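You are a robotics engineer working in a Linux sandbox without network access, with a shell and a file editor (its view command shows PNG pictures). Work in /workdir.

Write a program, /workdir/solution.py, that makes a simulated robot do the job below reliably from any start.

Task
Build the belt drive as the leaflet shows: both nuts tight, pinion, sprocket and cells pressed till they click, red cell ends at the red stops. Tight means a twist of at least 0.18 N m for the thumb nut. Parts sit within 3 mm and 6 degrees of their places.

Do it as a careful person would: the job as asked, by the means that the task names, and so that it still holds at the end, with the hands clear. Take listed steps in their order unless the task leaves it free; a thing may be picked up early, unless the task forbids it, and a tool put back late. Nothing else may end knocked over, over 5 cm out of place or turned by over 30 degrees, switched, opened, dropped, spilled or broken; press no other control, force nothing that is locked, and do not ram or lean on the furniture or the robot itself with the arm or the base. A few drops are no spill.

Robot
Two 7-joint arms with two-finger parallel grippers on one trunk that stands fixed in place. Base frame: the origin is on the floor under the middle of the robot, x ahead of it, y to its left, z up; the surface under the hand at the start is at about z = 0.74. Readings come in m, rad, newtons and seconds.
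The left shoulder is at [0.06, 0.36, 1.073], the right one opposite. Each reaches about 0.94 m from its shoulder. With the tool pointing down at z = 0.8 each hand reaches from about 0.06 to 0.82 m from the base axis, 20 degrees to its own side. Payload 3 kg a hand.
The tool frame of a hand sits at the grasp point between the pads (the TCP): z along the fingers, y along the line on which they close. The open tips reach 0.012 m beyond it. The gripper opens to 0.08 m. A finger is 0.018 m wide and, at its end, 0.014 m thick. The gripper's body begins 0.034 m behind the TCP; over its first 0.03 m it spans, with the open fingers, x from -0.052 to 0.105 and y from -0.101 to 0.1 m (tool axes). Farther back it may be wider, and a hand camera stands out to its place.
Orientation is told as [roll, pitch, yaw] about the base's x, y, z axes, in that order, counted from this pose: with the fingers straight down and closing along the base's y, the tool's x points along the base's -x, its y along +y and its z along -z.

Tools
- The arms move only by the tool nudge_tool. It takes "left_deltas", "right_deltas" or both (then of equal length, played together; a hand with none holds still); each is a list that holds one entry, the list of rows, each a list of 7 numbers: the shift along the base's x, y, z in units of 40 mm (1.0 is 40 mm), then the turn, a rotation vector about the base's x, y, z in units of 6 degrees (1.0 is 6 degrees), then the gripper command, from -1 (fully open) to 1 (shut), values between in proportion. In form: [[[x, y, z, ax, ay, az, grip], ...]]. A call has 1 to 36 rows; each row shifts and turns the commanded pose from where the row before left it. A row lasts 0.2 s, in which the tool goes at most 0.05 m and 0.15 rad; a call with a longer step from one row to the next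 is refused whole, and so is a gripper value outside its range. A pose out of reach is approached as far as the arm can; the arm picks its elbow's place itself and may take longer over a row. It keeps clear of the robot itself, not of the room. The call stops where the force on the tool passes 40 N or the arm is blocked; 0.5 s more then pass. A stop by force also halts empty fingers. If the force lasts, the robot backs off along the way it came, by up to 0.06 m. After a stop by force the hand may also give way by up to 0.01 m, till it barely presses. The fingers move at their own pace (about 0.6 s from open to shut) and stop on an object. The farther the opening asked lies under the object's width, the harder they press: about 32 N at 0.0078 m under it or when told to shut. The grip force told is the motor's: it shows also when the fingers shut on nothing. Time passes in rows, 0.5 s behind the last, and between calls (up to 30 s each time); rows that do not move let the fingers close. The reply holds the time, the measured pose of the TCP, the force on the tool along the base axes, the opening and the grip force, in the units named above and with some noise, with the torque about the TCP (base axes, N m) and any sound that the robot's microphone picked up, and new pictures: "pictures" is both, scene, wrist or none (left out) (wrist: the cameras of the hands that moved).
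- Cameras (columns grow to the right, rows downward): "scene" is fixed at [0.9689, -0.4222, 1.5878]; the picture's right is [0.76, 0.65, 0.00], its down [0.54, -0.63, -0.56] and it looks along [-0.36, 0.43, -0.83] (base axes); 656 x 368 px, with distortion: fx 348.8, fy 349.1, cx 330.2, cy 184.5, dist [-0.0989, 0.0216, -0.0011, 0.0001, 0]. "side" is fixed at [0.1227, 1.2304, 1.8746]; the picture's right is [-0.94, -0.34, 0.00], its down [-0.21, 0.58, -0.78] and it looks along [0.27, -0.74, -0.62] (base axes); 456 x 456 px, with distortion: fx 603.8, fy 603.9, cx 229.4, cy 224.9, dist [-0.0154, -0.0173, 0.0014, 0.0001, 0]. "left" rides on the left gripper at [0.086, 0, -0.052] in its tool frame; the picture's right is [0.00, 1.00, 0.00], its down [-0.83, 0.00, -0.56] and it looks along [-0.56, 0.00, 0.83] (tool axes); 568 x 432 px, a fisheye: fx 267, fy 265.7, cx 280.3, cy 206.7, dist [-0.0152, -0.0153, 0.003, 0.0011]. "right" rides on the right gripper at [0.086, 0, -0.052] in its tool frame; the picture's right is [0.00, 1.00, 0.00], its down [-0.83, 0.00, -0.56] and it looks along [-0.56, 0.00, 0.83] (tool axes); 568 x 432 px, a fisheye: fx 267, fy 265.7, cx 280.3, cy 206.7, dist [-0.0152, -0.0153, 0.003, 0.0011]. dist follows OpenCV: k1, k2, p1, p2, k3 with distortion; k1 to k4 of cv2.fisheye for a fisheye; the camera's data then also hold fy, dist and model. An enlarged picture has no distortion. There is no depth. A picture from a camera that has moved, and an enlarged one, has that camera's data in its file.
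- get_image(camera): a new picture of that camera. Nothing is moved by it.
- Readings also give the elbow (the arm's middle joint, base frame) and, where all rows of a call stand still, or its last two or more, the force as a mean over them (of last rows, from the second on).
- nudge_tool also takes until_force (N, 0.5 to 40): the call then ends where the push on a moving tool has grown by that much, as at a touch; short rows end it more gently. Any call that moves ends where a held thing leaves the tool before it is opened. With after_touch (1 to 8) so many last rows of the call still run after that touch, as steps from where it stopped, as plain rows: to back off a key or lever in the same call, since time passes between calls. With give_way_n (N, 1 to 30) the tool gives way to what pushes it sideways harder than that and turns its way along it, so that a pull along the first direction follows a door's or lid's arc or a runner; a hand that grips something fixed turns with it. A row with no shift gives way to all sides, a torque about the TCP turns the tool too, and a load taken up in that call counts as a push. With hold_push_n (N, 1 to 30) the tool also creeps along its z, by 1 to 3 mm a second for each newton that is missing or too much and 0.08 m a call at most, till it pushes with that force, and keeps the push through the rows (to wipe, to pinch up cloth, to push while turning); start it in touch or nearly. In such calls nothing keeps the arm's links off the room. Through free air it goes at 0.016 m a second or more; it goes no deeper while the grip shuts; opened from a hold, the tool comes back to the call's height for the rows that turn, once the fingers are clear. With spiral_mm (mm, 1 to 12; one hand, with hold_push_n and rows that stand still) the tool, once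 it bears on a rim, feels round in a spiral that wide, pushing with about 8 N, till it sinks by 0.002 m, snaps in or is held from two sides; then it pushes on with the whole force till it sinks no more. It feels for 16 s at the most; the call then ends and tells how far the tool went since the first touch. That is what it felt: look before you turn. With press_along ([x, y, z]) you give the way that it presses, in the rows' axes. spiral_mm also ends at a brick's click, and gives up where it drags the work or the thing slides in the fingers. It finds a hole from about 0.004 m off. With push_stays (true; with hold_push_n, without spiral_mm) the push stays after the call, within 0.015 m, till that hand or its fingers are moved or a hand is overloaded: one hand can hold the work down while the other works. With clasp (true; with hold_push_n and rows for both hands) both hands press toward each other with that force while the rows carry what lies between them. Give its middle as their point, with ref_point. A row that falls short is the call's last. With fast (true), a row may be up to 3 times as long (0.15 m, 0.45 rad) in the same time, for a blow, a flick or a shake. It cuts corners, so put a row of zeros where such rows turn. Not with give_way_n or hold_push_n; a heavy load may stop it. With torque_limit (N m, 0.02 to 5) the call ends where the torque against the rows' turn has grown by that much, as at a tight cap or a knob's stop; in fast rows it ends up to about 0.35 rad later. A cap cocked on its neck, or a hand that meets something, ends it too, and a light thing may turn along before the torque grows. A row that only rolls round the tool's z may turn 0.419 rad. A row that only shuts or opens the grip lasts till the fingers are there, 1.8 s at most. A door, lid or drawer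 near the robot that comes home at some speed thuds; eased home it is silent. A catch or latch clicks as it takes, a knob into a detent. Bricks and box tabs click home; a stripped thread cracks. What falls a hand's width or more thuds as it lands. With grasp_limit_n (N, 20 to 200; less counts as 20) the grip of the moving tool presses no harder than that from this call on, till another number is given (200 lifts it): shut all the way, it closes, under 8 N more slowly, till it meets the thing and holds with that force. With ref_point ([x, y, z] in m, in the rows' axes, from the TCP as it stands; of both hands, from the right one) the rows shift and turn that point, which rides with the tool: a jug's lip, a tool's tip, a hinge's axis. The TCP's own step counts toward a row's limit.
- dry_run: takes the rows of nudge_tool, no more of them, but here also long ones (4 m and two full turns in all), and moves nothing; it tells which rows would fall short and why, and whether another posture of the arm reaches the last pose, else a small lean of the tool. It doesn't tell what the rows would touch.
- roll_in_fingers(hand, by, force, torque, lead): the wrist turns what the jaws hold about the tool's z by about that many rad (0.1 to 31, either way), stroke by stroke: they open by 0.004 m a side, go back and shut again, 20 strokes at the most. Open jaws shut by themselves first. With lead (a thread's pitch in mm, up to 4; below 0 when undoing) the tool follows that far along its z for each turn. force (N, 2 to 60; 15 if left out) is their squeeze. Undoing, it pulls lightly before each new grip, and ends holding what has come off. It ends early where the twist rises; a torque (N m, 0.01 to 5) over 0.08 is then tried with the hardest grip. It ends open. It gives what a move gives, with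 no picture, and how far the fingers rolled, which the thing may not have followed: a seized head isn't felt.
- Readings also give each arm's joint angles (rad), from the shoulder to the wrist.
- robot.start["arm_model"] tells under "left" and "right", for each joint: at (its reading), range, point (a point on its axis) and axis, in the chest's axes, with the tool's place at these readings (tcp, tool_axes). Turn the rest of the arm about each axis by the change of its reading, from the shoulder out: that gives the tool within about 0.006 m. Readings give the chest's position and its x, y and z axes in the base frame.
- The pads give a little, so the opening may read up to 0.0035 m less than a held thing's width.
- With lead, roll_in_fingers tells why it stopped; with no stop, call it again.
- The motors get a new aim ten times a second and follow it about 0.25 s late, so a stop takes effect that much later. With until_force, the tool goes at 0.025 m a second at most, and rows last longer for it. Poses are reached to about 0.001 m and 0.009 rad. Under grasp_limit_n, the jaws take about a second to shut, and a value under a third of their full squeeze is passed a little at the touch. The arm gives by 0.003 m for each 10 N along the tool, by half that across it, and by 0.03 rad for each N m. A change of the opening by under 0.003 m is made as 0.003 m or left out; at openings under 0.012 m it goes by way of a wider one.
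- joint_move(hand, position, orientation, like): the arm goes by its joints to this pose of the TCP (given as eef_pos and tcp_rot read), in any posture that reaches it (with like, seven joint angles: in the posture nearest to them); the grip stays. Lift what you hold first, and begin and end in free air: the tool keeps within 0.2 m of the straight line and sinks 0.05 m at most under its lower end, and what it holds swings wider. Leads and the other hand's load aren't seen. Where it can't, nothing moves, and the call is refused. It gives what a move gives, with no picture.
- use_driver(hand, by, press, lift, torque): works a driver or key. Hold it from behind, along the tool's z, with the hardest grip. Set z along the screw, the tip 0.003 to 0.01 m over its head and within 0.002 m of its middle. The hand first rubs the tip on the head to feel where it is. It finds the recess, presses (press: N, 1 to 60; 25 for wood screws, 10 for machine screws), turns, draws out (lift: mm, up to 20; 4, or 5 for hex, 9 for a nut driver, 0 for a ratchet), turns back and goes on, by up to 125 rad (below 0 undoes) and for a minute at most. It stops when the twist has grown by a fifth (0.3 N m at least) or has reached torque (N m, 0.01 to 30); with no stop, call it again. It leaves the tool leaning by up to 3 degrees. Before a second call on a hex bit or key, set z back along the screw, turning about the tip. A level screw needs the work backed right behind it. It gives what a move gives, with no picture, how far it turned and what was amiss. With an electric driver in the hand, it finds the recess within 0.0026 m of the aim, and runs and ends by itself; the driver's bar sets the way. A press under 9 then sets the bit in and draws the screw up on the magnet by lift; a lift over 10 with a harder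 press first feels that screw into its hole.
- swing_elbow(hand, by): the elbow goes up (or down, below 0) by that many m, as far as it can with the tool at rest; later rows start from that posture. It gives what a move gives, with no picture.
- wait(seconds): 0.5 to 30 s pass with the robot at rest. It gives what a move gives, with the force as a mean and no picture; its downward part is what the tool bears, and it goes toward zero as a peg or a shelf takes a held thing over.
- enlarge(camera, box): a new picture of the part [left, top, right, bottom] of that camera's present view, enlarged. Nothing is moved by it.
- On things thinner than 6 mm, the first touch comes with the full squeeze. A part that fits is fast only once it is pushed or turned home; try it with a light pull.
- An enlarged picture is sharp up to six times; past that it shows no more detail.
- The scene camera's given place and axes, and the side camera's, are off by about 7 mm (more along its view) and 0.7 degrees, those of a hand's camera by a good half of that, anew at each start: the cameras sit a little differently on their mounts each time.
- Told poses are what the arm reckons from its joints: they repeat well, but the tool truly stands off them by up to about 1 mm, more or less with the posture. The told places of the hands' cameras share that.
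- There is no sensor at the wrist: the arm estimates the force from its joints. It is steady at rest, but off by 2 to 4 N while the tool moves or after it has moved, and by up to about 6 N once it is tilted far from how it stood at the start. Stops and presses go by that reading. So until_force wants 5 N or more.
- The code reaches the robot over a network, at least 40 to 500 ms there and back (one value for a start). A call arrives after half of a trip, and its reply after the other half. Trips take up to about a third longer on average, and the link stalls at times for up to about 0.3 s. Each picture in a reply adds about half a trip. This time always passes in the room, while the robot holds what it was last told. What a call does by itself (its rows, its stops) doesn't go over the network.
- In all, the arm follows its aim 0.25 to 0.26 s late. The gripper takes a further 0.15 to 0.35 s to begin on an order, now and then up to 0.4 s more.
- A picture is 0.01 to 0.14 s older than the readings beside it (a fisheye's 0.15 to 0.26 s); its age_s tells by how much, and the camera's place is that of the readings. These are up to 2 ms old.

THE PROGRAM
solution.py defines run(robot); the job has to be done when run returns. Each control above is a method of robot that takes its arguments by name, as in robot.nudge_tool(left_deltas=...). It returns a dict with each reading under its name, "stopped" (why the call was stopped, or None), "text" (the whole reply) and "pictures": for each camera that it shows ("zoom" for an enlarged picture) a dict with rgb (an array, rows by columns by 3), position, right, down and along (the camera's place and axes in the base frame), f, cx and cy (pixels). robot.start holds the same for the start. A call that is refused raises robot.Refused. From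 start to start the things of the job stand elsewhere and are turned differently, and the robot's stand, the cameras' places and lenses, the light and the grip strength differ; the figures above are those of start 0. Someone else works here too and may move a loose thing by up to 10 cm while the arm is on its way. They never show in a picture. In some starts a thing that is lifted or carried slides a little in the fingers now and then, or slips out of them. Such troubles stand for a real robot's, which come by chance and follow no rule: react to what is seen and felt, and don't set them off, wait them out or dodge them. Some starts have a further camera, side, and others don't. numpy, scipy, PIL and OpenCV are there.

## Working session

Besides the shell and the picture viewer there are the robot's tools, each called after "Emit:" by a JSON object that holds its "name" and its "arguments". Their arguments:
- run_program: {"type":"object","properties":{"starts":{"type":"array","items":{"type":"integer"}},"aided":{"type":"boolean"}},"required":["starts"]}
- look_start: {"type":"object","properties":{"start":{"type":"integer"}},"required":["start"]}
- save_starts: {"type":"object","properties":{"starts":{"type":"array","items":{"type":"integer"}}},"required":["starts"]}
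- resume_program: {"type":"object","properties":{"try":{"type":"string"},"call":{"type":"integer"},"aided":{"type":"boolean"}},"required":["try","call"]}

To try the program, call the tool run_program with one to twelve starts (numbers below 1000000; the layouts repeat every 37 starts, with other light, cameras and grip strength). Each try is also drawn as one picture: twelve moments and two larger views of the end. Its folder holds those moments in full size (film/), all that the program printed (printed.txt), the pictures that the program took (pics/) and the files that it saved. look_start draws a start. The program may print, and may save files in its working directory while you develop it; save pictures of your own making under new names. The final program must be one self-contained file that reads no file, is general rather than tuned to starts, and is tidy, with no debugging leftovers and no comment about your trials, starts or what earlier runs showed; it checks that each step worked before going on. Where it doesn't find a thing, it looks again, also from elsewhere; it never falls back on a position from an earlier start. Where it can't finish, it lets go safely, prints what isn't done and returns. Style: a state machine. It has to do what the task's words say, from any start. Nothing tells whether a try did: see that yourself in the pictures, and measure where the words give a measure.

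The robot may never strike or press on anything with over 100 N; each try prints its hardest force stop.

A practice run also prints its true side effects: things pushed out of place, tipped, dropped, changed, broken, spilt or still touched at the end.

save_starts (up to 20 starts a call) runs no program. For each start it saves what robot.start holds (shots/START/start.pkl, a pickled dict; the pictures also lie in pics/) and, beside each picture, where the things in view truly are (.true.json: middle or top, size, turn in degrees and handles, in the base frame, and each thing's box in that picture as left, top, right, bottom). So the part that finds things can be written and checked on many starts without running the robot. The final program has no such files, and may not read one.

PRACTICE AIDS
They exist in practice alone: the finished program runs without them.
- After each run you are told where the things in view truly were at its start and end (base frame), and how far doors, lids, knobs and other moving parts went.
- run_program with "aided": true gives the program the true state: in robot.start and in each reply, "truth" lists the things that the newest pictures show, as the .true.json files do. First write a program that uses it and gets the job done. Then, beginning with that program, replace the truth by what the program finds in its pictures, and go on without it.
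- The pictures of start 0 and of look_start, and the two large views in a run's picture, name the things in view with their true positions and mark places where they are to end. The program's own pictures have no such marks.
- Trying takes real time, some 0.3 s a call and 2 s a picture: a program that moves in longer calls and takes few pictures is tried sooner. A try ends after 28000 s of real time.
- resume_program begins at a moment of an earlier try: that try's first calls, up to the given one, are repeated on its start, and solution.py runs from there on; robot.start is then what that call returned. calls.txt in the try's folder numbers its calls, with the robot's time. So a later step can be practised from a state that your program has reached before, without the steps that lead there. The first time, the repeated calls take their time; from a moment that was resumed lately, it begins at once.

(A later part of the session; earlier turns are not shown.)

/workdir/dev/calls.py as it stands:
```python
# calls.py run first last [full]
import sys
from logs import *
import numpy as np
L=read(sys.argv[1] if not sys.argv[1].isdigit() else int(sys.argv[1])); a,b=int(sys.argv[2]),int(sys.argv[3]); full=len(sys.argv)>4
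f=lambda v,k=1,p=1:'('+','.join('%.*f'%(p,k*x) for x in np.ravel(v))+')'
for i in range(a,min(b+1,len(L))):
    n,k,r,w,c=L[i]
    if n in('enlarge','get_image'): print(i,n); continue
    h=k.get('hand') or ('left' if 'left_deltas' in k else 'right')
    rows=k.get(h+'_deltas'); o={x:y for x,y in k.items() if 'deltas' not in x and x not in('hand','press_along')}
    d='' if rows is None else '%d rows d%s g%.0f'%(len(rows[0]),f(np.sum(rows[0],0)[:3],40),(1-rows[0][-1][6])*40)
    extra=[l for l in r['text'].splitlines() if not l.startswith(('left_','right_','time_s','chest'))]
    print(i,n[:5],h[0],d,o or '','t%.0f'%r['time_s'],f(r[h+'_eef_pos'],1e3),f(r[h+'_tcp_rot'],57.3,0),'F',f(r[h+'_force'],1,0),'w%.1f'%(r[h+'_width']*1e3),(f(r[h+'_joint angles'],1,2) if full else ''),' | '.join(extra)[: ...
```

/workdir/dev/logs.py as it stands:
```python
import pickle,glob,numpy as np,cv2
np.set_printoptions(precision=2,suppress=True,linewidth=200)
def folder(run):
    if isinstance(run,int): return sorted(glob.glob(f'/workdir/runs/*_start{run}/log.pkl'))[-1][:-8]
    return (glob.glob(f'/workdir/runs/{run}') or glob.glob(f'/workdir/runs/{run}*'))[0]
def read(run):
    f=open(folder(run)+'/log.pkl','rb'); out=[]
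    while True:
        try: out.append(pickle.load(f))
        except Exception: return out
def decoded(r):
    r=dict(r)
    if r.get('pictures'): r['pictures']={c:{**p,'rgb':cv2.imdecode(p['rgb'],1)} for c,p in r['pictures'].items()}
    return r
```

```bash
cd /workdir; for s in 265 266 267 268 269 270; do echo "=== $s"; cut -c1-150 runs/029_start$s/spy.txt | grep -v "^ *$" | grep -E "DROP|FAILED|Trouble|not|cannot|no longer" | grep -v "INJ" | head -60; done
```

```text
=== 265
 DROP cell from (-180.5,-98.1,42.7) w0 to (-179.3,-100.8,-14.0) t1 (-40.2,-38.0,10.0) t3
 DROP motor from (-47.5,70.6,80.0) w0 to (-234.1,-2.7,-7.0) t90
The motor is not on its seat.
 DROP pinion from (-37.2,96.1,81.5) w0 to (-62.7,225.0,1.0) t0
 DROP white bush from (-33.0,50.4,116.9) w0 to (-67.6,257.0,-6.0) t90
 DROP yellow bush from (21.0,-13.9,112.8) w0 to (5.9,-25.1,17.0) t0
 DROP blue bush from (34.0,140.7,105.7) w0 to (34.2,140.8,9.0) t0
 DROP white gear from (18.1,30.8,99.6) w0 to (1.0,45.9,23.0) t49
The white gear is not on its seat.
The white gear was not between the fingers.
The white gear is not on its seat.
The white gear is no longer where it was.
The white gear is not to be found.
FAILED put the white gear on (1.0,45.9,23.0) t49
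 DROP thumb nut from (46.6,73.8,115.6) w0 to (36.2,166.8,-5.0) t180 (147.3,200.6,-5.0) t0
      roll (684.8,81.5,845.9) fingers rolled: 1.745 ed: the grip shut on nothing [('(685.0,81.0,829.0)', 53.0, 180)]
      roll (683.8,81.8,850.1) fingers rolled: 0.0 s are shut, and hold nothing [('(685.0,81.0,829.0)', 53.0, 180)]
      roll (684.8,81.6,849.8) fingers rolled: 0.0 s are shut, and hold nothing [('(684.0,82.0,829.0)', 53.0, 180)]
      roll (683.9,81.7,849.9) fingers rolled: 0.0 s are shut, and hold nothing [('(684.0,82.0,829.0)', 53.0, 180)]
Done, but not felt to be fast: tighten the first nut.
 DROP thumb nut from (130.6,167.5,101.1) w0 to (26.1,88.9,68.0) t180 (134.2,171.7,-5.0) t0
 DROP sprocket from (-1.4,-39.5,119.0) w0 to (-21.1,-35.1,12.0) t127
The sprocket cannot be taken where it seems to be.
The sprocket is not on its seat.
The sprocket cannot be taken where it seems to be.
The sprocket cannot be taken where it seems to be.
The sprocket is not to be found.
FAILED press the sprocket on (-12.1,-11.1,7.0) t180
=== 266
 DROP cell from (-39.5,-91.8,80.0) w0 to (-40.4,-39.1,10.0) t0 (-60.5,-146.1,-5.0) t110
 DROP motor from (-28.6,51.3,68.8) w0 to (-4.4,8.9,14.0) t90
 DROP pinion from (-63.9,224.4,70.4) w0 to (-64.3,223.9,1.0) t0
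 DROP white bush from (26.1,81.0,122.1) w0 to (-1.3,154.9,-6.0) t90
Trouble in 'set_down': the left arm was stopped: stopped in row 19 (left hand): the held thing left the tool; the commanded pose is now the measured o
 DROP blue bush from (26.0,-41.3,117.8) w0 to (11.6,-27.1,20.0) t40
 DROP white gear from (26.1,26.1,96.2) w0 to (108.6,-28.2,11.0) t0
 DROP yellow gear from (73.6,-78.9,109.3) w0 to (75.5,-89.1,3.0) t17
 DROP blue gear from (25.8,-51.0,105.1) w0 to (84.6,-42.1,1.0) t131
Trouble in 'pick_up': the fingers closed to 26.1 mm on the blue gear.
The blue gear is no longer where it was.
Trouble in 'pick_up': the hand touched something on its way to the blue gear.
Trouble in 'pick_up': the hand touched something on its way to the blue gear.
Trouble in 'pick_up': the hand touched something on its way to the blue gear.
Trouble in 'pick_up': the hand touched something on its way to the blue gear.
Trouble in 'pick_up': the hand touched something on its way to the blue gear.
Trouble in 'pick_up': the hand touched something on its way to the blue gear.
Trouble in 'pick_up': the hand touched something on its way to the blue gear.
FAILED put the blue gear on (76.6,-22.1,3.0) t142
 DROP bridge from (36.0,-48.9,100.3) w0 to (52.6,-2.1,2.0) t180
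The bridge is not on its seat.
The bridge cannot be taken where it seems to be.
The bridge cannot be taken where it seems to be.
The bridge cannot be taken where it seems to be.
The bridge is not to be found.
FAILED put the bridge on (52.6,-2.1,2.0) t180
=== 267
 DROP cell from (-71.4,-58.8,80.0) w0 to (-256.2,164.0,-14.0) t62 (150.6,-326.3,-5.0) t0
Trouble in 'set_down': the right arm was stopped: stopped in row 6 (right hand): the held thing left the tool; the commanded pose is now the measured 
 DROP cell from (-122.7,58.9,80.0) w0 to (-657.6,354.3,-748.0) t163 (-39.9,-38.6,10.0) t1
The cell is not on its seat.
The cell is not to be found.
FAILED press the second cell in (-650.6,353.3,-754.0) t171 (-39.9,-38.6,10.0) t1
 DROP motor from (7.2,9.5,100.9) w0 to (8.0,14.5,14.0) t90
 DROP white bush from (2.1,39.7,111.5) w0 to (-15.0,48.4,13.0) t0
 DROP yellow bush from (27.4,-7.4,109.9) w0 to (20.1,-12.5,17.0) t0
 DROP yellow gear from (31.7,-30.9,111.2) w0 to (98.2,-62.4,4.0) t23
 DROP bridge from (-16.5,93.3,115.6) w0 to (-19.9,-9.6,10.0) t144
Trouble in 'aim': the right arm was stopped: stopped in row 9 (right hand): the held thing left the tool; the commanded pose is now the measured one.
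Trouble in 'insert': the bridge does not go on.
Trouble in 'set_down': there is no way to set the bridge down.
The bridge is not on its seat.
 DROP thumb nut from (1.6,101.4,114.2) w0 to (158.7,187.7,-5.0) t0 (-6.2,135.5,-5.0) t180
 DROP thumb nut from (-57.6,67.6,92.7) w0 to (24.9,88.5,68.0) t0 (-160.1,103.2,-11.0) t40
Done, but not felt to be fast: press the sprocket on.
=== 268
 DROP cell from (-20.3,-220.6,46.9) w0 to (-20.8,-221.4,-5.0) t1 (151.3,-326.3,-5.0) t0
 DROP cell from (-97.7,36.9,76.0) w0 to (-39.9,-38.4,10.0) t1 (-98.0,26.5,-5.0) t103
 DROP pinion from (-29.4,54.8,81.8) w0 to (11.0,77.6,8.0) t90
The pinion cannot be taken where it seems to be.
The pinion is not on its seat.
The pinion cannot be taken where it seems to be.
The pinion is not on its seat.
The pinion cannot be taken where it seems to be.
The pinion cannot be taken where it seems to be.
The pinion is not to be found.
FAILED press the pinion on (17.0,77.6,7.0) t90
 DROP white bush from (31.0,91.2,120.9) w0 to (38.0,95.6,13.0) t0
The white bush is not on its seat.
The white bush is no longer where it was.
The white bush is no longer where it was.
The white bush is no longer where it was.
The white bush is no longer where it was.
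The white bush is not on its seat.
The white bush is no longer where it was.
The white bush is no longer where it was.
The white bush is no longer where it was.
The white bush is not to be found.
FAILED put the white bush on (38.0,95.6,13.0) t0
 DROP yellow bush from (-14.7,28.0,123.9) w0 to (-10.0,41.6,17.0) t0
 DROP blue bush from (103.0,-61.8,109.2) w0 to (83.1,-59.3,-6.0) t90
 DROP yellow gear from (20.7,-170.0,97.4) w0 to (23.1,-170.4,4.0) t0
 DROP blue gear from (-43.8,-41.9,113.7) w0 to (-136.9,-65.5,-8.0) t131
Trouble in 'pick_up': the hand touched something on its way to the blue gear.
Trouble in 'pick_up': the hand touched something on its way to the blue gear.
Trouble in 'pick_up': the hand touched something on its way to the blue gear.
Trouble in 'pick_up': the hand touched something on its way to the blue gear.
Trouble in 'pick_up': the hand touched something on its way to the blue gear.
Trouble in 'pick_up': the hand touched something on its way to the blue gear.
Trouble in 'pick_up': the hand touched something on its way to the blue gear.
Trouble in 'pick_up': the hand touched something on its way to the blue gear.
Trouble in 'pick_up': the hand touched something on its way to the blue gear.
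Trouble in 'pick_up': the hand touched something on its way to the blue gear.
Trouble in 'pick_up': the hand touched something on its way to the blue gear.
Trouble in 'pick_up': the hand touched something on its way to the blue gear.
Trouble in 'pick_up': the hand touched something on its way to the blue gear.
Trouble in 'pick_up': the hand touched something on its way to the blue gear.
FAILED put the blue gear on (-185.0,-9.5,-8.0) t130
 DROP thumb nut from (38.0,58.6,115.7) w0 to (48.0,70.6,7.0) t0 (178.9,193.7,-14.0) t0
The thumb nut cannot be taken where it seems to be.
The thumb nut is no longer where it was.
The thumb nut cannot be taken where it seems to be.
The thumb nut cannot be taken where it seems to be.
The thumb nut is not to be found.
FAILED tighten the second nut (48.0,70.6,7.0) t0 (26.0,88.6,68.0) t0
=== 269
 DROP cell from (-8.8,-104.9,80.0) w0 to (-444.3,-244.1,-222.0) t79 (8.6,-313.3,-5.0) t0
The cell cannot be taken where it seems to be.
The cell is not to be found.
FAILED press the second cell in (-179.5,-542.2,-754.0) t60 (-40.2,-38.3,10.0) t66
 DROP motor from (-99.1,117.3,80.0) w0 to (-117.1,130.7,10.0) t0
 DROP white bush from (0.8,36.2,111.4) w0 to (-11.1,40.7,13.0) t0
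 DROP blue bush from (-2.7,12.7,131.9) w0 to (16.8,-14.4,6.0) t90
Trouble in 'push_out': the right arm was stopped: stopped in row 19 (right hand): the force on the tool passed its limit at 45 N (the readings are fro
The blue bush is no longer where it was.
Trouble in 'inspect': the right arm was stopped: stopped in row 4 (right hand): the force on the tool passed its limit at 40 N (the readings are from 
The blue bush is no longer where it was.
The blue bush is not on its seat.
The blue bush is no longer where it was.
The blue bush is no longer where it was.
The blue bush is no longer where it was.
Trouble in 'pick_up': the hand touched something on its way to the blue bush.
Trouble in 'inspect': the right arm was stopped: stopped in row 3 (right hand): the force on the tool passed its limit at 42 N (the readings are from 
The blue bush is no longer where it was.
The blue bush is not on its seat.
Trouble in 'pick_up': the hand touched something on its way to the blue bush.
The blue bush is no longer where it was.
Trouble in 'pick_up': the hand touched something on its way to the blue bush.
Trouble in 'inspect': the right arm was stopped: stopped in row 7 (right hand): the force on the tool passed its limit at 40 N (the readings are from 
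Trouble in 'pick_up': the right arm was stopped: stopped in row 10 (right hand): the force on the tool passed its limit at 40 N (the readings are from
Trouble in 'inspect': the left arm was stopped: stopped in row 5 (left hand): the force on the tool passed its limit at 46 N (the readings are from af
Trouble in 'inspect': the right arm was stopped: stopped in row 17 (right hand): the force on the tool passed its limit at 40 N (the readings are from
FAILED put the blue bush on (165.8,-27.4,9.0) t85
 DROP white gear from (25.9,25.8,97.4) w0 to (25.9,34.6,-4.0) t180
The white gear is not on its seat.
The white gear is not to be found.
FAILED put the white gear on (25.9,34.6,-4.0) t180
 DROP yellow gear from (35.6,-111.9,106.7) w0 to (23.7,-135.4,0.0) t11
The yellow gear is not on its seat.
The yellow gear is no longer where it was.
The yellow gear is not on its seat.
The yellow gear is no longer where it was.
The yellow gear is not to be found.
FAILED put the yellow gear on (-21.2,-34.3,-4.0) t0
The bridge is not to be found.
FAILED put the bridge on (148.8,25.6,-9.0) t3
=== 270
 DROP cell from (-70.5,-38.5,50.6) w0 to (195.2,-153.6,-14.0) t158 (-90.8,-38.5,-5.0) t24
The cell is no longer where it was.
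The cell is not on its seat.
 DROP motor from (-34.2,49.6,80.0) w0 to (-382.8,-121.5,-7.0) t90
The motor is not on its seat.
The motor is not to be found.
FAILED set the motor in its well (-472.8,-97.5,-701.0) t90
 DROP white bush from (-27.1,11.7,122.1) w0 to (15.2,16.5,6.0) t90
The white bush is not on its seat.
 DROP yellow bush from (-1.9,88.8,110.3) w0 to (7.2,118.5,5.0) t0
 DROP blue bush from (20.1,-34.8,120.5) w0 to (15.2,-29.5,21.0) t0
 DROP yellow gear from (-15.0,-153.8,99.2) w0 to (-16.8,-161.5,-4.0) t0
 DROP blue gear from (-43.5,-72.9,115.1) w0 to (-70.8,-94.5,14.0) t21
 DROP thumb nut from (26.1,88.1,103.4) w0 to (72.2,164.4,-5.0) t0 (-0.8,140.5,-5.0) t0
 DROP thumb nut from (17.3,-85.4,106.9) w0 to (26.2,87.5,68.0) t0 (-5.8,-81.5,7.0) t0
 DROP sprocket from (26.1,-42.0,107.5) w0 to (26.2,-53.5,78.0) t42
The sprocket is not on its seat.
```

```bash
cd /workdir; cat src/50_arm.py src/45_search.py
```

```text
# ---------------------------------------------------------------------------- the robot

POINTING_DOWN = np.diag([-1.0, 1.0, -1.0])
FULL_OPENING = 80


class Trouble(Exception):
    """Something did not go as planned."""


class OutOfReach(Trouble):
    """The arm's joints did not let it get to a pose."""


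def attitude_of(tilt, yaw):
    """The tool's rotation when it is yawed about the vertical and then tilted."""
    return turn(tilt) @ turn(Z * yaw) @ POINTING_DOWN


def wrapped(angle):
    return (angle + math.pi) % math.tau - math.pi


class Link:
    """The line to the robot; it keeps the latest readings and counts the clicks that are heard."""

    def __init__(self, robot):
        self.robot, self.readings, self.clicks = robot, dict(robot.start), 0

    def call(self, control, **arguments):
        try:
            reply = getattr(self.robot, control)(**arguments)
        except self.robot.Refused as refusal:
            raise Trouble(f"{control} was refused: {refusal}") from refusal
        self.readings.update(reply)
        self.clicks += any(line.startswith("heard:") and "snap" in line for line in reply["text"].splitlines())
        return reply


class Arm:
    """One arm with its gripper and hand camera."""
    UPPER_ARM, FOREARM, WRIST_OFFSET, WRIST_HEIGHT = 326.6, 392.8, 88, 207
    LONGEST_STRETCH = 713
    HOME_JOINTS = [0.0, 0.3, 0.0, 1.8, 0.0, 1.1, 0.0]

    def __init__(self, link, name):
        self.link, self.name, self.side = link, name, 1 if name == "left" else -1
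        model = link.readings["arm_model"][name]
        self.shoulder = 1000 * np.add(link.readings["chest position"], model["point"][1])
        self.roll_middle, self.roll_reach = np.mean(model["range"][6]), np.ptp(model["range"][6]) / 2
        self.asked_opening, self.load = FULL_OPENING, None
        self.picture = link.call("get_image", camera=name)["pictures"][name]
        axes = np.transpose([self.picture[axis] for axis in ("right", "down", "along")])
        told = pose(1000 * np.asarray(self.picture["position"]), Rotation.from_matrix(axes).as_matrix())
        self.camera = Camera(inverse(self.pose) @ told, guess_board_colour(self.picture))

    def reading(self, what):
        return np.asarray(self.link.readings[f"{self.name}_{what}"], float)

    @property
    def pose(self):
        rotation = Rotation.from_euler("xyz", self.reading("tcp_rot")).as_matrix() @ POINTING_DOWN
        return pose(1000 * self.reading("eef_pos"), rotation)

    @property
    def opening(self):
        return 1000 * float(self.reading("width"))

    @property
    def twist(self):
        """How far the upper arm is wound about itself."""
        return abs(self.reading("joint angles")[[0, 2]]).max()

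    def view(self, picture=None):
        return View(picture or self.picture, self.camera, self.pose, self.opening, self.load)

    def view_from(self, tool):
        """The camera's field of view as it would be at another pose."""
        return View(self.picture, self.camera, tool, self.asked_opening, self.load)

    def look(self):
        return self.view(self.link.call("get_image", camera=self.name)["pictures"][self.name])

    def look_closely(self, points, border=10):
        """An enlarged picture of some points and a border round them, once the arm has come to rest."""
        self.link.call("wait", seconds=0.5)
        wide = self.view()
        pixels, border = wide.project(points), border * wide.pixels_per_mm(np.mean(points, axis=0))
        half = min(max(np.ptp(pixels, axis=0).max() / 2 + border, 48), 200)
        middle = np.clip((pixels.min(0) + pixels.max(0)) / 2, half, wide.size - half)
        box = [*(middle - half), *(middle + half)]
        return self.view(self.link.call("enlarge", camera=self.name, box=[float(x) for x in box])["pictures"]["zoom"])

    def posture(self, tools):
        """For tool poses, with the elbow up: the arm's stretch, the wrist's bend and its roll from mid-range."""
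        x, y, z = (tools[..., :3, axis] for axis in range(3))
        top = tools[..., :3, 3] - self.WRIST_HEIGHT * z - self.shoulder
        outward = unit(top * (1, 1, 0))
        for _ in range(3):
            wrist = top - self.WRIST_OFFSET * outward
            stretch, line = np.linalg.norm(wrist, axis=-1, keepdims=True), unit(wrist)
            cosine = (self.FOREARM ** 2 + stretch ** 2 - self.UPPER_ARM ** 2) / (2 * self.FOREARM * stretch)
            droop = np.arccos(np.clip(cosine, -1, 1)) + 12 * DEG
            forearm = line * np.cos(droop) + unit(line * line[..., 2:] - Z) * np.sin(droop)
            along = (forearm * z).sum(-1, keepdims=True)
            outward = unit(forearm - along * z)
        roll = self.side * np.arctan2(-(outward * y).sum(-1), -(outward * x).sum(-1))
        return stretch[..., 0], np.arccos(along[..., 0]), wrapped(roll - self.roll_middle)

    def strain(self, tools):
        """How awkward tool poses are for the arm; infinite where it cannot take them."""
        stretch, bend, roll = self.posture(tools)
        tilt = np.arccos(np.clip(-tools[..., 2, 2], -1, 1))
        excesses = ((stretch - 670) / 40, (stretch - 700) / 8, (abs(roll) / DEG - 90) / 70, (25 - bend / DEG) / 15)
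        possible = (stretch < self.LONGEST_STRETCH) & (abs(roll) < self.roll_reach - 10 * DEG) & (tilt < 63 * DEG)
        return np.where(possible, (tilt / (30 * DEG)) ** 2 + sum(np.maximum(e, 0) ** 2 for e in excesses), np.inf)

    def within_reach(self, tool):
        """The pose, drawn toward the shoulder as far as need be."""
        while self.posture(tool)[0] > self.LONGEST_STRETCH - 5:
            tool = shifted(tool, 5 * unit((self.shoulder - tool[:3, 3]) * (1, 1, 0)))
        return tool

    def tilt_and_yaw(self, tool, roll):
        """A pose's tilt, and its yaw counted on in the way that the wrist's roll allows."""
        tilt = swing(-Z, tool[:3, 2])
        level = tilt.T @ tool[:3, :3] @ POINTING_DOWN
        dx, dy, _ = tool[:3, 3] - self.shoulder
        guess = math.atan2(dy, dx) + self.side * roll
        return rotation_vector(tilt), guess + wrapped(math.atan2(level[1, 0], level[0, 0]) - guess)

    def turn_to(self, tool):
        """How far the wrist has to roll to get to a pose."""
        return abs(self.roll_middle + self.posture(tool)[2] - self.reading("joint angles")[6])

    def route(self, goals, pace=40.0):
        """Poses, one for each row, along straight lines through the goals, easing off at each."""
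        poses = [self.pose]
        tilt, yaw = self.tilt_and_yaw(poses[0], self.reading("joint angles")[6])
        for goal in goals:
            start = poses[-1]
            new_tilt, new_yaw = self.tilt_and_yaw(goal, self.roll_middle + self.posture(goal)[2])
            if abs(wrapped(new_yaw - yaw)) < 0.2:
                new_yaw = yaw + wrapped(new_yaw - yaw)
            shift = goal[:3, 3] - start[:3, 3]
            size = max(np.linalg.norm(shift) / pace, (np.linalg.norm(new_tilt - tilt) + abs(new_yaw - yaw)) / 0.14)
            count = math.ceil(size + min(2.0, 6 * size) + 1e-6)
            speeds = np.minimum(np.minimum(np.arange(count) + 1, count - np.arange(count)), 3)
            for share in np.cumsum(speeds) / speeds.sum():
                attitude = attitude_of(tilt + share * (new_tilt - tilt), yaw + share * (new_yaw - yaw))
                poses.append(pose(start[:3, 3] + share * shift, attitude))
            tilt, yaw = new_tilt, new_yaw
        return poses

    def rows(self, poses):
        grip = 1 - 2 * self.asked_opening / FULL_OPENING
        return [np.r_[(b[:3, 3] - a[:3, 3]) / 40, rotation_vector(b[:3, :3] @ a[:3, :3].T) / (6 * DEG), grip].tolist()
                for a, b in itertools.pairwise(poses)]

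    def nudge(self, poses, **options):
        """Moves the tool along the poses; gives the last reply."""
        rows = self.rows(poses)
        for first in range(0, len(rows), 36):
            reply = self.link.call("nudge_tool", **{f"{self.name}_deltas": [rows[first:first + 36]]}, **options)
            if reply["stopped"]:
                break
        return reply

    def miss(self, goal):
        """How far the tool is off a pose, a turn counting by what it does 60 mm away."""
        error = inverse(goal) @ self.pose
        return np.linalg.norm(error[:3, 3]) + 60 * np.linalg.norm(rotation_vector(error[:3, :3]))

    def move(self, *goals, tolerance=2.0, pace=40.0):
        """Moves through free air, and corrects the last pose till it is met."""
        for _ in range(4):
            reply = self.nudge(self.route(goals, pace))
            if reply["stopped"]:
                raise Trouble(f"the {self.name} arm was stopped: {reply['stopped']}")
            if self.miss(goals[-1]) < tolerance:
                return
            goals = goals[-1:]
        if self.miss(goals[-1]) > 3 * tolerance + 2:
            raise OutOfReach(f"the {self.name} arm did not reach its goal")

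    def straighten(self, position):
        """Takes the arm into its plainest posture at a position near by, if it can."""
        with contextlib.suppress(Trouble):
            self.link.call("joint_move", hand=self.name, position=[float(x) for x in position / 1000],
                           orientation=[0.0, 0.0, 0.0], like=self.HOME_JOINTS)

    def feel_towards(self, *goals, pace=5.0):
        """Moves slowly; tells whether something was touched on the way."""
        return bool(self.nudge(self.route(goals, pace), until_force=7)["stopped"])

    def lift(self, height):
        """Rises slowly, and tells whether that went freely; a hand that is held back comes down again."""
        start = self.pose
        stopped = all(self.feel_towards(shifted(start, rise * Z)) for rise in (height, height + 4))
        if stopped or self.reading("force")[2] < -6.5:
            self.feel_towards(start)
            return False
        return True

    def push_down(self, force, **options):
        return self.nudge([self.pose] * 6, hold_push_n=force, press_along=[0, 0, -1], **options)

    def roll(self, angle, pitch, **options):
        """Screws down what is between the fingers, and leaves them open; gives the angle and why it stopped."""
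        text = self.link.call("roll_in_fingers", hand=self.name, by=angle, lead=pitch, **options)["text"]
        self.load, self.asked_opening = None, self.opening
        stop = re.search(r"^stopped: (.*)", text, re.MULTILINE)
        return float(re.search(r"fingers rolled: (-?[\d.]+)", text)[1]), stop[1] if stop else ""

    def set_fingers(self, opening):
        self.asked_opening = min(opening, FULL_OPENING)
        self.nudge([self.pose] * 2)


# ------------------------------------------------------------------ searching by looks

def grid(xs, ys, zs):
    return np.stack(np.meshgrid(xs, ys, zs, indexing="ij"), -1).astype(float)


def sunflower(count):
    """Points spread evenly over the unit disc."""
    radii, angles = np.sqrt((np.arange(count) + 0.5) / count), 2.39996 * np.arange(count)
    return np.c_[radii * np.cos(angles), radii * np.sin(angles)]


def template(shape, place, view, others):
    """What a shape at this place should show: channels, pixels, and weights that sum up its looks.

    Its colours count for it inside its outline and against it just outside, and its edges
    count for it.  The last result is the share of the shape that is in sight.
    """
    eye, rim = apply(inverse(place), view.eye), max(4.0, 0.06 * shape.reach)
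    facing = swing(Z, unit(shape.middle - eye))[:, :2].T
    probes = shape.middle + (shape.reach + rim) * sunflower(350 if shape.reach < 60 else 1500) @ facing
    core, body, halo = (shape.entries(eye, probes, slack) for slack in (0.5, -0.3 * rim, -rim))
    inside = np.isfinite(core.min(0))
    outside = np.isfinite(halo.min(0)) & ~np.isfinite(body.min(0))
    colours = np.array([CHANNELS[solid.colour] for solid in shape.solids])
    edge, tangents, _ = shape.outline(eye, min(0.2 * shape.reach, 12))
    points = apply(place, np.vstack([eye + (probes - eye)[inside] * core.min(0)[inside, None], probes[outside], edge]))
    pixels, seen = view.project(points), view.sees(points, others)
    dx, dy = (view.project(apply(place, edge + 0.1 * tangents)) - pixels[len(pixels) - len(edge):]).T
    directions = np.rint(np.arctan2(dx, -dy) / math.pi * EDGE_DIRECTIONS).astype(int) % EDGE_DIRECTIONS
    channels = np.concatenate([colours[core.argmin(0)[inside]], colours[halo.argmin(0)[outside]],
                               len(COLOURS) + directions])
    group = np.repeat([0, 1, 2], [inside.sum(), outside.sum(), len(edge)])[seen]
    weights = (np.array([0.6, -0.6, 0.4]) / np.maximum(np.bincount(group, minlength=3), 5))[group]
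    return channels[seen], pixels[seen], weights / 255, np.mean(seen)


def looks(shape, place, shifts, views, others):
    """How much the pictures look like the shape, from 0 to 1, at each of some small shifts of its place."""
    total, sight = np.zeros(len(shifts)), 0.0
    middle = apply(place, shape.middle)
    for view in views:
        channels, pixels, weights, share = template(shape, place, view, others)
        if share > 0.2:
            moves = view.feature_index(view.project(middle + shifts) - view.project(middle))
            index = channels * view.features[0].size + view.feature_index(pixels)
            total += share * (view.features.take(index + moves[:, None], mode="clip") @ weights)
            sight += share
    return total / max(sight, 0.6)


def best_places(shape, places, shifts, views, others, penalty=lambda place: 0):
    """Some rough places, each at its best shift, the best first."""
    scores = np.array([looks(shape, place, shifts, views, others) - penalty(place) for place in places])
    return [shifted(places[index], shifts[scores[index].argmax()]) for index in np.argsort(-scores.max(1))]


def attitudes(kind):
    """The ways in which a part may stand, lean or lie."""
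    if kind is BRIDGE:
        return [turn(Z * bearing) for bearing in np.arange(0, math.tau, 4 * DEG)]
    tilts = [tilt * DEG for tilt in (0, 15, 30, 55, 75, 90, 105, 125, 155, 180) if tilt <= 90 or not kind.reversible]
    return [turn(Z * bearing) @ turn(Y * tilt) for tilt in tilts for bearing in np.linspace(
        0, math.tau, max(1, round(math.tau * math.sin(tilt) * kind.shape.reach / 8)), endpoint=False)]


def resting(kind, attitude, spot):
    """The place of a part with its coloured portion over the spot and its lowest point level with it."""
    offsets = (kind.shape.points - kind.badge.middle) @ attitude.T
    return pose(spot - offsets[:, 2].min() * Z - attitude @ kind.badge.middle, attitude)


@dataclass
class Sighting:
    pose: np.ndarray
    score: float


def judge(kind, fit, views, others):
    """How well a fitted part agrees with the pictures, from 0 to 1."""
    return Sighting(fit.pose, 0.6 * looks(kind.shape, fit.pose, np.zeros((1, 3)), views, others)[0] + 0.4 * fit.support)


def settle(kind, start, views, others, doubt=4.0, may_lean=True):
    """Fits a part from a rough place."""
    angle = min(0.3, 1.5 * doubt / kind.shape.reach)
    turns = (angle, angle, angle * (kind is BRIDGE)) if may_lean else (0, 0, angle)
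    windows = [doubt * share for share in (1, 0.7, 0.5) if doubt * share > 1] + [1, 0.6, 0.6]
    fit = fit_edges(kind.shape, start, views, (doubt, doubt, doubt, *turns), windows, others,
                    start[:3, :3] if may_lean else np.eye(3))
    return judge(kind, fit, views, others)


def level_axis(place):
    """The upright or level direction that is nearest to a part's axis."""
    axis = place[:3, 2]
    return np.sign(axis[2]) * Z if abs(axis[2]) > 0.7 else unit(axis * (1, 1, 0))


def levelled(kind, sighting, views, others):
    """The part set upright or lying flat, if the pictures agree with that as well."""
    axis, level = sighting.pose[:3, 2], level_axis(sighting.pose)
    if angle_between(axis, level) > min(16 * DEG, 3 / kind.shape.reach):
        return sighting
    start = turned_about(apply(sighting.pose, kind.shape.middle), swing(axis, level)) @ sighting.pose
    righted = settle(kind, start, views, others, 1.5, may_lean=False)
    return righted if righted.score > sighting.score - 0.06 else sighting


def find_in_hand(kind, taken, views, sure_of_lean):
    """Where a part sits between the pads: as it was taken, slid along its axis, or shifted and turned."""
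    def fitted(start, doubt, handicap, **options):
        found = judge(kind, fit_edges(kind.shape, start, views, doubt, (1.5, 1.5, 1, 0.6, 0.6), **options), views, ())
        return Sighting(found.pose, found.score - handicap - 0.2 * angle_between(found.pose[:3, 2], taken[:3, 2]))

    views = [view.from_the_hand() for view in views]
    lean, size_doubt = 0.004 if sure_of_lean else 0.04, 0.02 * (kind is not BRIDGE)
    across = unit(np.cross(Y, apply(taken, kind.shape.middle) - views[0].eye))
    sightings = [fitted(shifted(taken, aside * across), (0.3, 0.5, 0.3, 0.004, lean, 0.004), 0.03 * abs(aside),
                        size_doubt=size_doubt) for aside in (0, -1.2, 1.2)]
    axes = turn(Y * math.atan2(taken[0, 2], taken[2, 2]))
    slid = best_places(kind.shape, [taken], np.outer(ticks(-14, 14, 1), axes[:, 2]), views, ())[0]
    sightings.append(fitted(slid, (0.4, 0.5, 2, 0.004, lean, 0.004), 0.04, size_doubt=size_doubt, axes=axes))
    angles = np.arange(-50, 51, 10) * DEG * min(1, 25 / kind.shape.reach)
    turned = best_places(kind.shape, [turned_about(PAD_CENTRE * Z, turn(Y * angle)) @ taken for angle in angles],
                         grid(ticks(-9, 9, 1.5), [0], ticks(-6, 15, 1.5)).reshape(-1, 3), views, ())
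    doubt = (2, 0.5, 2, 0.01, min(0.15, 3 / kind.shape.reach), 0.01)
    sightings += [fitted(start, doubt, 0.12) for start in turned[:4]]
    return max(sightings, key=lambda sighting: sighting.score)


class Overview:
    """The colours that several pictures agree on, at some heights over a grid of floor points.

    A picture counts only where it shows no known thing, down to the lowest of the heights.
    """
    SPACING = 4

    def __init__(self, views, floor, heights=(0,), known=()):
        self.floor, flat = floor[:, :, 0], floor.reshape(-1, 3)
        self.agreed = np.zeros((len(COLOURS), *self.floor.shape[:2]))
        for height in heights:
            total, count = np.zeros((len(COLOURS), len(flat)), np.float32), np.zeros(len(flat))
            for view in views:
                rays = flat + height * Z - view.eye
                beyond = view.eye + rays * (1 - (height - heights[0]) / rays[:, 2:])
                seen = view.sees(beyond, known)
                colours = view.features[:len(COLOURS)].reshape(len(COLOURS), -1)
                total[:, seen] += np.log(colours[:, view.feature_index(view.project(beyond[seen]))] / 255 + 0.1)
                count += seen
            agreed = (np.exp(total / np.maximum(count, 1)) - 0.1) * (count >= (2 if height else 1))
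            self.agreed = np.maximum(self.agreed, agreed.reshape(self.agreed.shape))

    def patches(self, colour, free=True):
        """The points of each patch of a colour where the ground is free, the largest first."""
        labels, count = ndimage.label(ndimage.gaussian_filter(self.agreed[CHANNELS[colour]] * free, 0.8) > 0.3)
        return sorted((self.floor[labels == label] for label in range(1, count + 1)), key=len, reverse=True)
```

```bash
cd /workdir; grep -n "" runs/029_start267/spy.txt | cut -c1-150 | sed -n '/put the yellow gear on/,$p' | grep -v "plan " | head -150
```

```text
283:Done: put the yellow gear on.
284:[809] choose_part t1524
286:[809] inspect t1524
287:      seen blue gear 0.80 at (-118.8,-180.8,5.3) tilt 0.0 moved (1.0,-1.1,-0.4)
289:[815] pick_up t1532
290:[824] aim t1544
291:      in hand 0.74 (0.0,0.6,-1.3) rot(-0.0,0.1,0.0)
292:      seat (-0.3,-0.0,0.0) rot(0.0,0.0,-0.2)
293:[834] insert t1554
294:      touch, off by (0.1,0.1,1.5)
295:[842] release t1566
296:[844] verify t1569
297:      seated? 0.78 (-0.2,0.5,0.3) rot(0.0,0.0,0.0)
298:Done: put the blue gear on.
299:[851] choose_part t1578
301:[851] inspect t1578
302:      seen bridge 0.97 at (125.9,0.1,1.2) tilt 0.0 moved (2.9,-0.2,-0.7)
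304:[858] pick_up t1594
305:[863] aim t1606
306: DROP bridge from (-16.5,93.3,115.6) w0 to (-19.9,-9.6,10.0) t144
307:Trouble in 'aim': the left arm was stopped: INJ.
308:[866] recover t1611
309:[868] search_for_part t1614
310:[868] look_near_by t1614
311:      missing []
312:[874] choose_part t1622
313:      no plan
314:[874] inspect t1622
315:      seen bridge 0.87 at (-20.8,-10.5,10.0) tilt 36.4 moved (-1.4,0.5,0.9)
316:      no plan
318:[881] push_out t1641
319:[888] search_for_part t1668
320:[888] look_near_by t1668
321:      missing []
322:[894] choose_part t1679
323:      no plan
324:[894] inspect t1679
325:      seen bridge 0.91 at (-16.4,-2.5,4.3) tilt 7.2 moved (-1.8,-0.9,0.1)
326:      no plan
328:[901] push_out t1699
329:[909] search_for_part t1725
330:[909] look_near_by t1725
331:      missing []
332:[915] choose_part t1736
333:      no plan
334:[915] inspect t1736
335:      seen bridge 0.90 at (-15.8,4.2,2.5) tilt 0.0 moved (-1.5,-1.1,-2.8)
336:      no plan
338:[922] push_out t1756
339:[930] search_for_part t1777
340:[930] look_near_by t1777
341:      missing []
342:[936] choose_part t1784
344:[936] inspect t1784
345:      seen bridge 0.91 at (-12.1,-53.5,3.0) tilt 0.0 moved (0.8,-1.0,-3.0)
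347:[942] pick_up t1798
348:[951] aim t1810
349:Trouble in 'aim': the right arm was stopped: stopped in row 9 (right hand): the held thing left the tool; the commanded pose is now the measured o
350:[952] recover t1812
351:[954] search_for_part t1816
352:[954] look_near_by t1816
353:      missing []
354:[960] choose_part t1823
356:[960] inspect t1823
357:      seen bridge 0.87 at (-12.4,-31.7,7.3) tilt 4.3 moved (0.9,-1.9,2.2)
359:[966] pick_up t1836
360:[975] aim t1849
361:      in hand 0.36 (-8.1,0.4,17.8) rot(-0.0,10.7,0.2)
362:      seat (-1.6,2.1,0.0) rot(0.0,0.0,0.1)
363:[986] insert t1859
364:      touch, off by (-0.3,-0.1,5.8)
365:      push 10 {'spiral_mm': 3} z 841.8 clicks 2 
366:Trouble in 'insert': the bridge does not go on.
367:[998] recover t1892
368:[999] set_down t1893
369:Trouble in 'set_down': there is no way to set the bridge down.
370:[999] recover t1893
371:[1000] aim t1895
372:      in hand 0.42 (0.9,0.9,15.6) rot(0.9,12.3,-0.1)
373:      seat (0.0,0.0,0.0) rot(0.0,0.0,0.0)
374:[1010] insert t1903
375:      touch, off by (0.7,-0.3,5.2)
376:      push 10 {'spiral_mm': 3} z 824.0 clicks 2 stopped in row 5 (right hand): it sank and bears again, or is held from two sides; the commanded p
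377:[1018] release t1918
378:[1020] verify t1921
379:      seated? 0.54 (-0.8,-0.8,5.4) rot(2.6,12.5,0.5)
380:The bridge is not on its seat.
381:[1027] choose_part t1930
383:[1027] inspect t1930
384:      seen bridge 0.92 at (30.3,-0.0,69.2) tilt 11.9 moved (5.1,0.7,5.2)
386:[1033] pick_up t1939
387:[1041] aim t1950
388:      in hand 0.92 (0.5,0.5,-0.5) rot(-0.0,0.1,0.4)
389:      seat (-0.4,-0.3,0.0) rot(0.0,0.0,-0.3)
390:[1051] insert t1959
391:      touch, off by (0.5,0.3,12.3)
392:      push 10 {'spiral_mm': 3} z 826.3 clicks 2 stopped in row 5 (right hand): it sank and bears again, or is held from two sides; the commanded p
393:[1060] release t1977
394:[1062] verify t1980
395:      seated? 0.90 (2.5,0.9,2.2) rot(-0.1,4.7,0.9)
396:Done: put the bridge on.
397:[1069] choose_part t1990
400:[1069] inspect t1990
401:      seen thumb nut 0.94 at (28.8,230.0,-3.6) tilt 0.0 moved (-0.3,0.3,0.5)
403:[1076] pick_up t2003
404:[1085] aim t2016
405: DROP thumb nut from (1.6,101.4,114.2) w0 to (158.7,187.7,-5.0) t0 (-6.2,135.5,-5.0) t180
406:Trouble in 'aim': the left arm was stopped: INJ.
407:[1093] recover t2024
408:[1095] search_for_part t2027
409:[1095] look_near_by t2027
410:      missing []
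411:[1101] choose_part t2035
414:[1101] inspect t2035
415:      seen thumb nut 0.79 at (-6.2,136.3,-4.5) tilt 180.0 moved (0.3,1.7,-1.6)
416:      no plan
417:[1107] choose_part t2048
419:      no plan
420:[1107] inspect t2048
421:      seen thumb nut 0.94 at (159.1,188.4,-3.7) tilt 0.0 moved (1.3,0.5,0.4)
423:[1113] pick_up t2061
424:[1119] aim t2070
425:      in hand 0.91 (-0.4,-0.0,-0.5) rot(-0.0,0.1,0.0)
426:      seat (0.8,1.4,0.0) rot(0.0,0.0,-0.0)
427:[1129] insert t2080
428:      touch, off by (0.3,-0.4,7.5)
429:      push 10 {'spiral_mm': 3} z 848.4 clicks 2 stopped in row 5 (left hand): it sank and bears again, or is held from two sides; the commanded po
430:[1137] tighten t2092
431:      roll (687.2,83.5,847.4) fingers rolled: 14.992 [('(686.0,82.0,835.0)', 144.0, 4)]
432:      roll (686.5,82.8,842.2) fingers rolled: 14.992 [('(686.0,82.0,833.0)', 5.0, 4)]
433:      roll (686.7,82.8,840.3) fingers rolled: 14.992 [('(686.0,82.0,832.0)', -99.0, 4)]
434:      roll (686.5,83.5,839.8) fingers rolled: 5.236 rose to the torque asked for [('(685.0,82.0,832.0)', -104.0, 4)]
435:      roll (686.4,82.9,839.2) fingers rolled: 2.007 [('(686.0,82.0,832.0)', -106.0, 4)]
436:      roll (686.7,83.2,839.7) fingers rolled: 0.035 rose to the torque asked for [('(686.0,82.0,832.0)', -106.0, 4)]
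437:[1161] verify t2356
438:      seated? 0.90 (1.6,0.2,3.0) rot(0.0,3.2,0.0)
439:[1168] regrip t2365
440:[1172] tighten t2373
441:      roll (684.6,84.8,847.3) fingers rolled: 11.903 rose to the torque asked for [('(683.0,82.0,829.0)', -108.0, 0)]
442:      roll (683.4,83.3,838.5) fingers rolled: 2.007 [('(683.0,82.0,829.0)', -108.0, 0)]
443:      roll (683.5,83.3,838.6) fingers rolled: 0.035 rose to the torque asked for [('(683.0,82.0,829.0)', -108.0, 0)]
444:[1184] verify t2469
445:      seated? 0.88 (-1.0,0.4,0.4) rot(0.0,0.0,-0.1)
446:Done: tighten the first nut.
447:[1191] choose_part t2477
448:      no plan
449:[1191] inspect t2477
450:      seen thumb nut 0.78 at (-5.8,136.6,-3.9) tilt 180.0 moved (0.4,0.4,0.6)
451:      no plan
453:[1197] push_out t2488
```

```bash
cd /workdir; grep -n "" runs/029_start269/spy.txt | cut -c1-170 | sed -n '/DROP blue bush/,$p' | head -50; ls runs/029_start269 runs/029_start269/film
```

```text
162: DROP blue bush from (-2.7,12.7,131.9) w0 to (16.8,-14.4,6.0) t90
163:Trouble in 'aim': the left arm was stopped: INJ.
164:[490] recover t923
165:[492] search_for_part t926
166:[492] look_near_by t926
167:      missing []
168:[498] choose_part t935
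169:      no plan
170:[498] inspect t935
171:      seen blue bush 0.88 at (16.8,-13.9,6.0) tilt 90.0 moved (0.5,0.0,-1.0)
172:      no plan
173:      PUSH (-11.0,-0.0,0.0)plan right cost 40.0 lean 0 skew 0 tilt 26 st 700
174:[505] push_out t955
175:Trouble in 'push_out': the right arm was stopped: stopped in row 19 (right hand): the force on the tool passed its limit at 45 N (the readings are from after the stop
176:[507] recover t984
177:[511] choose_part t992
178:      no plan
179:[511] inspect t992
180:      seen blue bush 0.21 at (28.0,-5.6,14.4) tilt 64.4 moved (11.2,8.2,8.5)
181:The blue bush is no longer where it was.
182:[517] search_for_part t1004
183:[517] look_near_by t1004
184:      missing []
185:[523] choose_part t1011
186:      plan right cost 6.9 lean -50 skew 0 tilt 36 st 698
187:[523] inspect t1011
188:Trouble in 'inspect': the right arm was stopped: stopped in row 4 (right hand): the force on the tool passed its limit at 40 N (the readings are from after the stop);
189:[530] recover t1027
190:[533] choose_part t1033
191:      plan right cost 8.2 lean 50 skew 0 tilt 38 st 684
192:[533] inspect t1033
193:      seen blue bush 0.37 at (63.0,-38.1,17.8) tilt 85.8 moved (6.2,11.1,2.1)
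194:The blue bush is no longer where it was.
195:[543] search_for_part t1052
196:[543] verify t1052
197:      seated? 0.36 (3.6,-2.1,43.6) rot(8.8,14.1,0.0)
198:The blue bush is not on its seat.
199:[552] search_for_part t1067
200:[552] look_all_over t1067
201:      straighten right (-0.1,0.3,-0.1,1.8,0.0,1.0,-0.2)
202:      straighten left (0.0,0.3,-0.0,1.9,0.0,1.0,-0.0)
203:      missing ['thumb nut']
204:[584] choose_part t1125
205:      plan right cost 10.0 lean 60 skew 0 tilt 34 st 702
206:[584] inspect t1125
207:      seen blue bush 0.57 at (74.4,-13.0,6.2) tilt 90.0 moved (3.6,-4.5,-8.1)
208:      plan right cost 16.0 lean 60 skew 0 tilt 37 st 711
209:[593] choose_part t1168
210:      plan right cost 16.0 lean 60 skew 0 tilt 37 st 711
211:[593] inspect t1168
runs/029_start269:
calls.txt
film
film.png
log.pkl
pics
printed.txt
solution.py
spy.txt
states.pkl

runs/029_start269/film:
00_0s.png
01_48s.png
02_166s.png
03_266s.png
04_580s.png
05_809s.png
06_1089s.png
07_1368s.png
08_1801s.png
09_2177s.png
10_2741s.png
11_2893s.png
```

View /workdir/runs/029_start267/film.png

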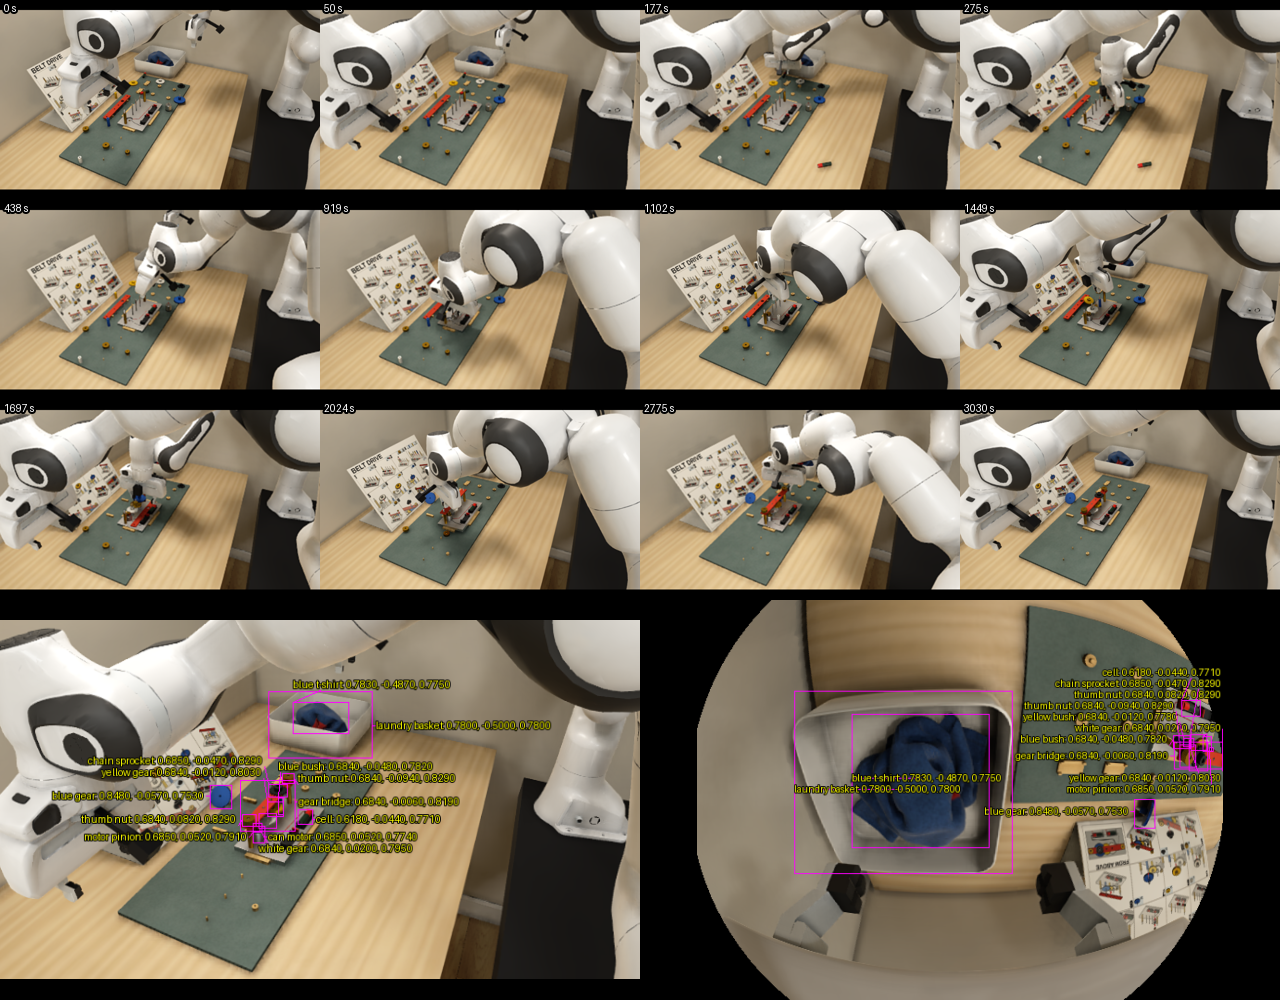

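```bash
cd /workdir/dev; python3 calls.py 029_start269 503 511 | cut -c1-330; grep -n "" ../runs/029_start267/spy.txt | cut -c1-170 | sed -n '453,$p' | grep -v "plan " | tail -42
```

```text
503 nudge r 20 rows d(-0.5,0.5,-0.5) g80  t954 (674.8,-71.3,805.4) (0,-0,-45) F (0,-2,-0) w80.0  right joints allow a turn about the tool's z of: [1.222, -5.411]
504 wait r  {'seconds': 0.5} t955 (674.8,-71.1,805.5) (0,-0,-45) F (0,-2,-0) w80.0  
505 enlarge
506 nudge r 1 rows d(0.0,0.0,0.0) g1  t979 (676.9,-66.9,807.7) (0,-0,-45) F (6,6,1) w4.9  right joints allow a turn about the tool's z of: [1.222, -5.411]
507 nudge r 19 rows d(37.1,-20.1,-20.5) g1  t984 (716.9,-85.2,824.7) (8,23,3) F (-0,0,1) w6.2  right joints allow a turn about the tool's z of: [1.92, -4.189] | stops so far: 1, the hardest at 45 N | stopped in row 19 (right hand): the force on the tool passed its limit at 45 N (the readings are from after the stop); the command
508 nudge r 1 rows d(0.0,0.0,0.0) g8  t986 (716.7,-83.5,825.3) (8,23,3) F (-0,2,3) w7.9  right joints allow a turn about the tool's z of: [1.92, -4.189] | stops so far: 1, the hardest at 45 N
509 nudge r 5 rows d(8.0,-2.4,18.2) g8  t987 (724.4,-87.4,839.8) (9,23,3) F (1,1,-0) w7.3  right joints allow a turn about the tool's z of: [1.92, -4.014] | stops so far: 1, the hardest at 45 N
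510 nudge r 3 rows d(0.3,1.5,3.7) g8  t989 (724.8,-86.8,842.9) (8,23,3) F (1,1,2) w7.2  right joints allow a turn about the tool's z of: [1.92, -4.014] | stops so far: 1, the hardest at 45 N
511 nudge r 13 rows d(-44.8,-399.9,157.1) g8  t992 (679.9,-486.9,1000.5) (0,0,0) F (-2,0,-1) w7.2  right joints allow a turn about the tool's z of: [2.443, -3.491] | stops so far: 1, the hardest at 45 N
486:[1284] tighten t2650
487:      roll (684.5,-93.6,842.8) fingers rolled: 14.992 [('(683.0,82.0,829.0)', -108.0, 0), ('(684.0,-94.0,833.0)', 70.0, 0)]
488:      roll (683.6,-93.8,839.3) fingers rolled: 14.992 [('(683.0,82.0,829.0)', -108.0, 0), ('(683.0,-94.0,831.0)', -69.0, 0)]
489:      roll (683.5,-94.1,839.2) fingers rolled: 9.529 rose to the torque asked for [('(683.0,81.0,829.0)', -108.0, 0), ('(683.0,-95.0,829.0)', -172.0, 0)]
490:      roll (684.1,-94.3,839.0) fingers rolled: 2.007 [('(684.0,81.0,829.0)', -108.0, 0), ('(683.0,-95.0,829.0)', -174.0, 0)]
491:      roll (684.1,-94.5,838.9) fingers rolled: 0.035 rose to the torque asked for [('(684.0,81.0,829.0)', -108.0, 0), ('(683.0,-95.0,829.0)', -174.0, 0)]
492:[1306] verify t2866
493:      seated? 0.91 (-0.6,-0.9,0.9) rot(0.0,0.0,-0.1)
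494:Done: tighten the second nut.
495:[1313] choose_part t2875
497:[1313] inspect t2875
498:      seen sprocket 0.64 at (-83.0,-308.1,-3.5) tilt 0.0 moved (0.6,-0.3,0.2)
500:[1320] pick_up t2887
501:[1328] aim t2899
502:      in hand 0.59 (-0.9,0.7,-1.1) rot(-0.0,0.5,-0.0)
503:      seat (-1.2,0.1,0.0) rot(0.0,0.0,-0.2)
504:[1338] insert t2909
505:[1349] release t2923
506:      push 20 {} z 838.7 clicks 2 
507:[1353] press t2930
508:      push 20 {} z 848.0 clicks 2 
509:      push 28 {} z 848.0 clicks 2 
510:[1362] verify t2942
511:      seated? 0.37 (0.4,0.6,0.6) rot(0.0,0.0,-0.0)
512:[1369] press t2952
513:      push 20 {} z 848.1 clicks 2 
514:      push 28 {} z 848.1 clicks 2 
515:[1379] verify t2968
516:      seated? 0.40 (-0.2,-0.5,-0.2) rot(0.0,0.0,0.0)
517:[1386] press t2977
518:      push 20 {} z 848.0 clicks 2 
519:      push 28 {} z 848.0 clicks 2 
520:[1394] verify t2992
521:      seated? 0.49 (-0.9,-1.3,-1.3) rot(0.0,0.0,0.0)
522:[1401] press t3001
523:      push 20 {} z 848.1 clicks 2 
524:      push 28 {} z 848.0 clicks 2 
525:[1411] verify t3016
526:      seated? 0.40 (-0.0,-0.6,-1.0) rot(0.0,0.0,0.0)
527:Done, but not felt to be fast: press the sprocket on.
528:[1418] choose_part t3026
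529:[1418] finish t3026
```

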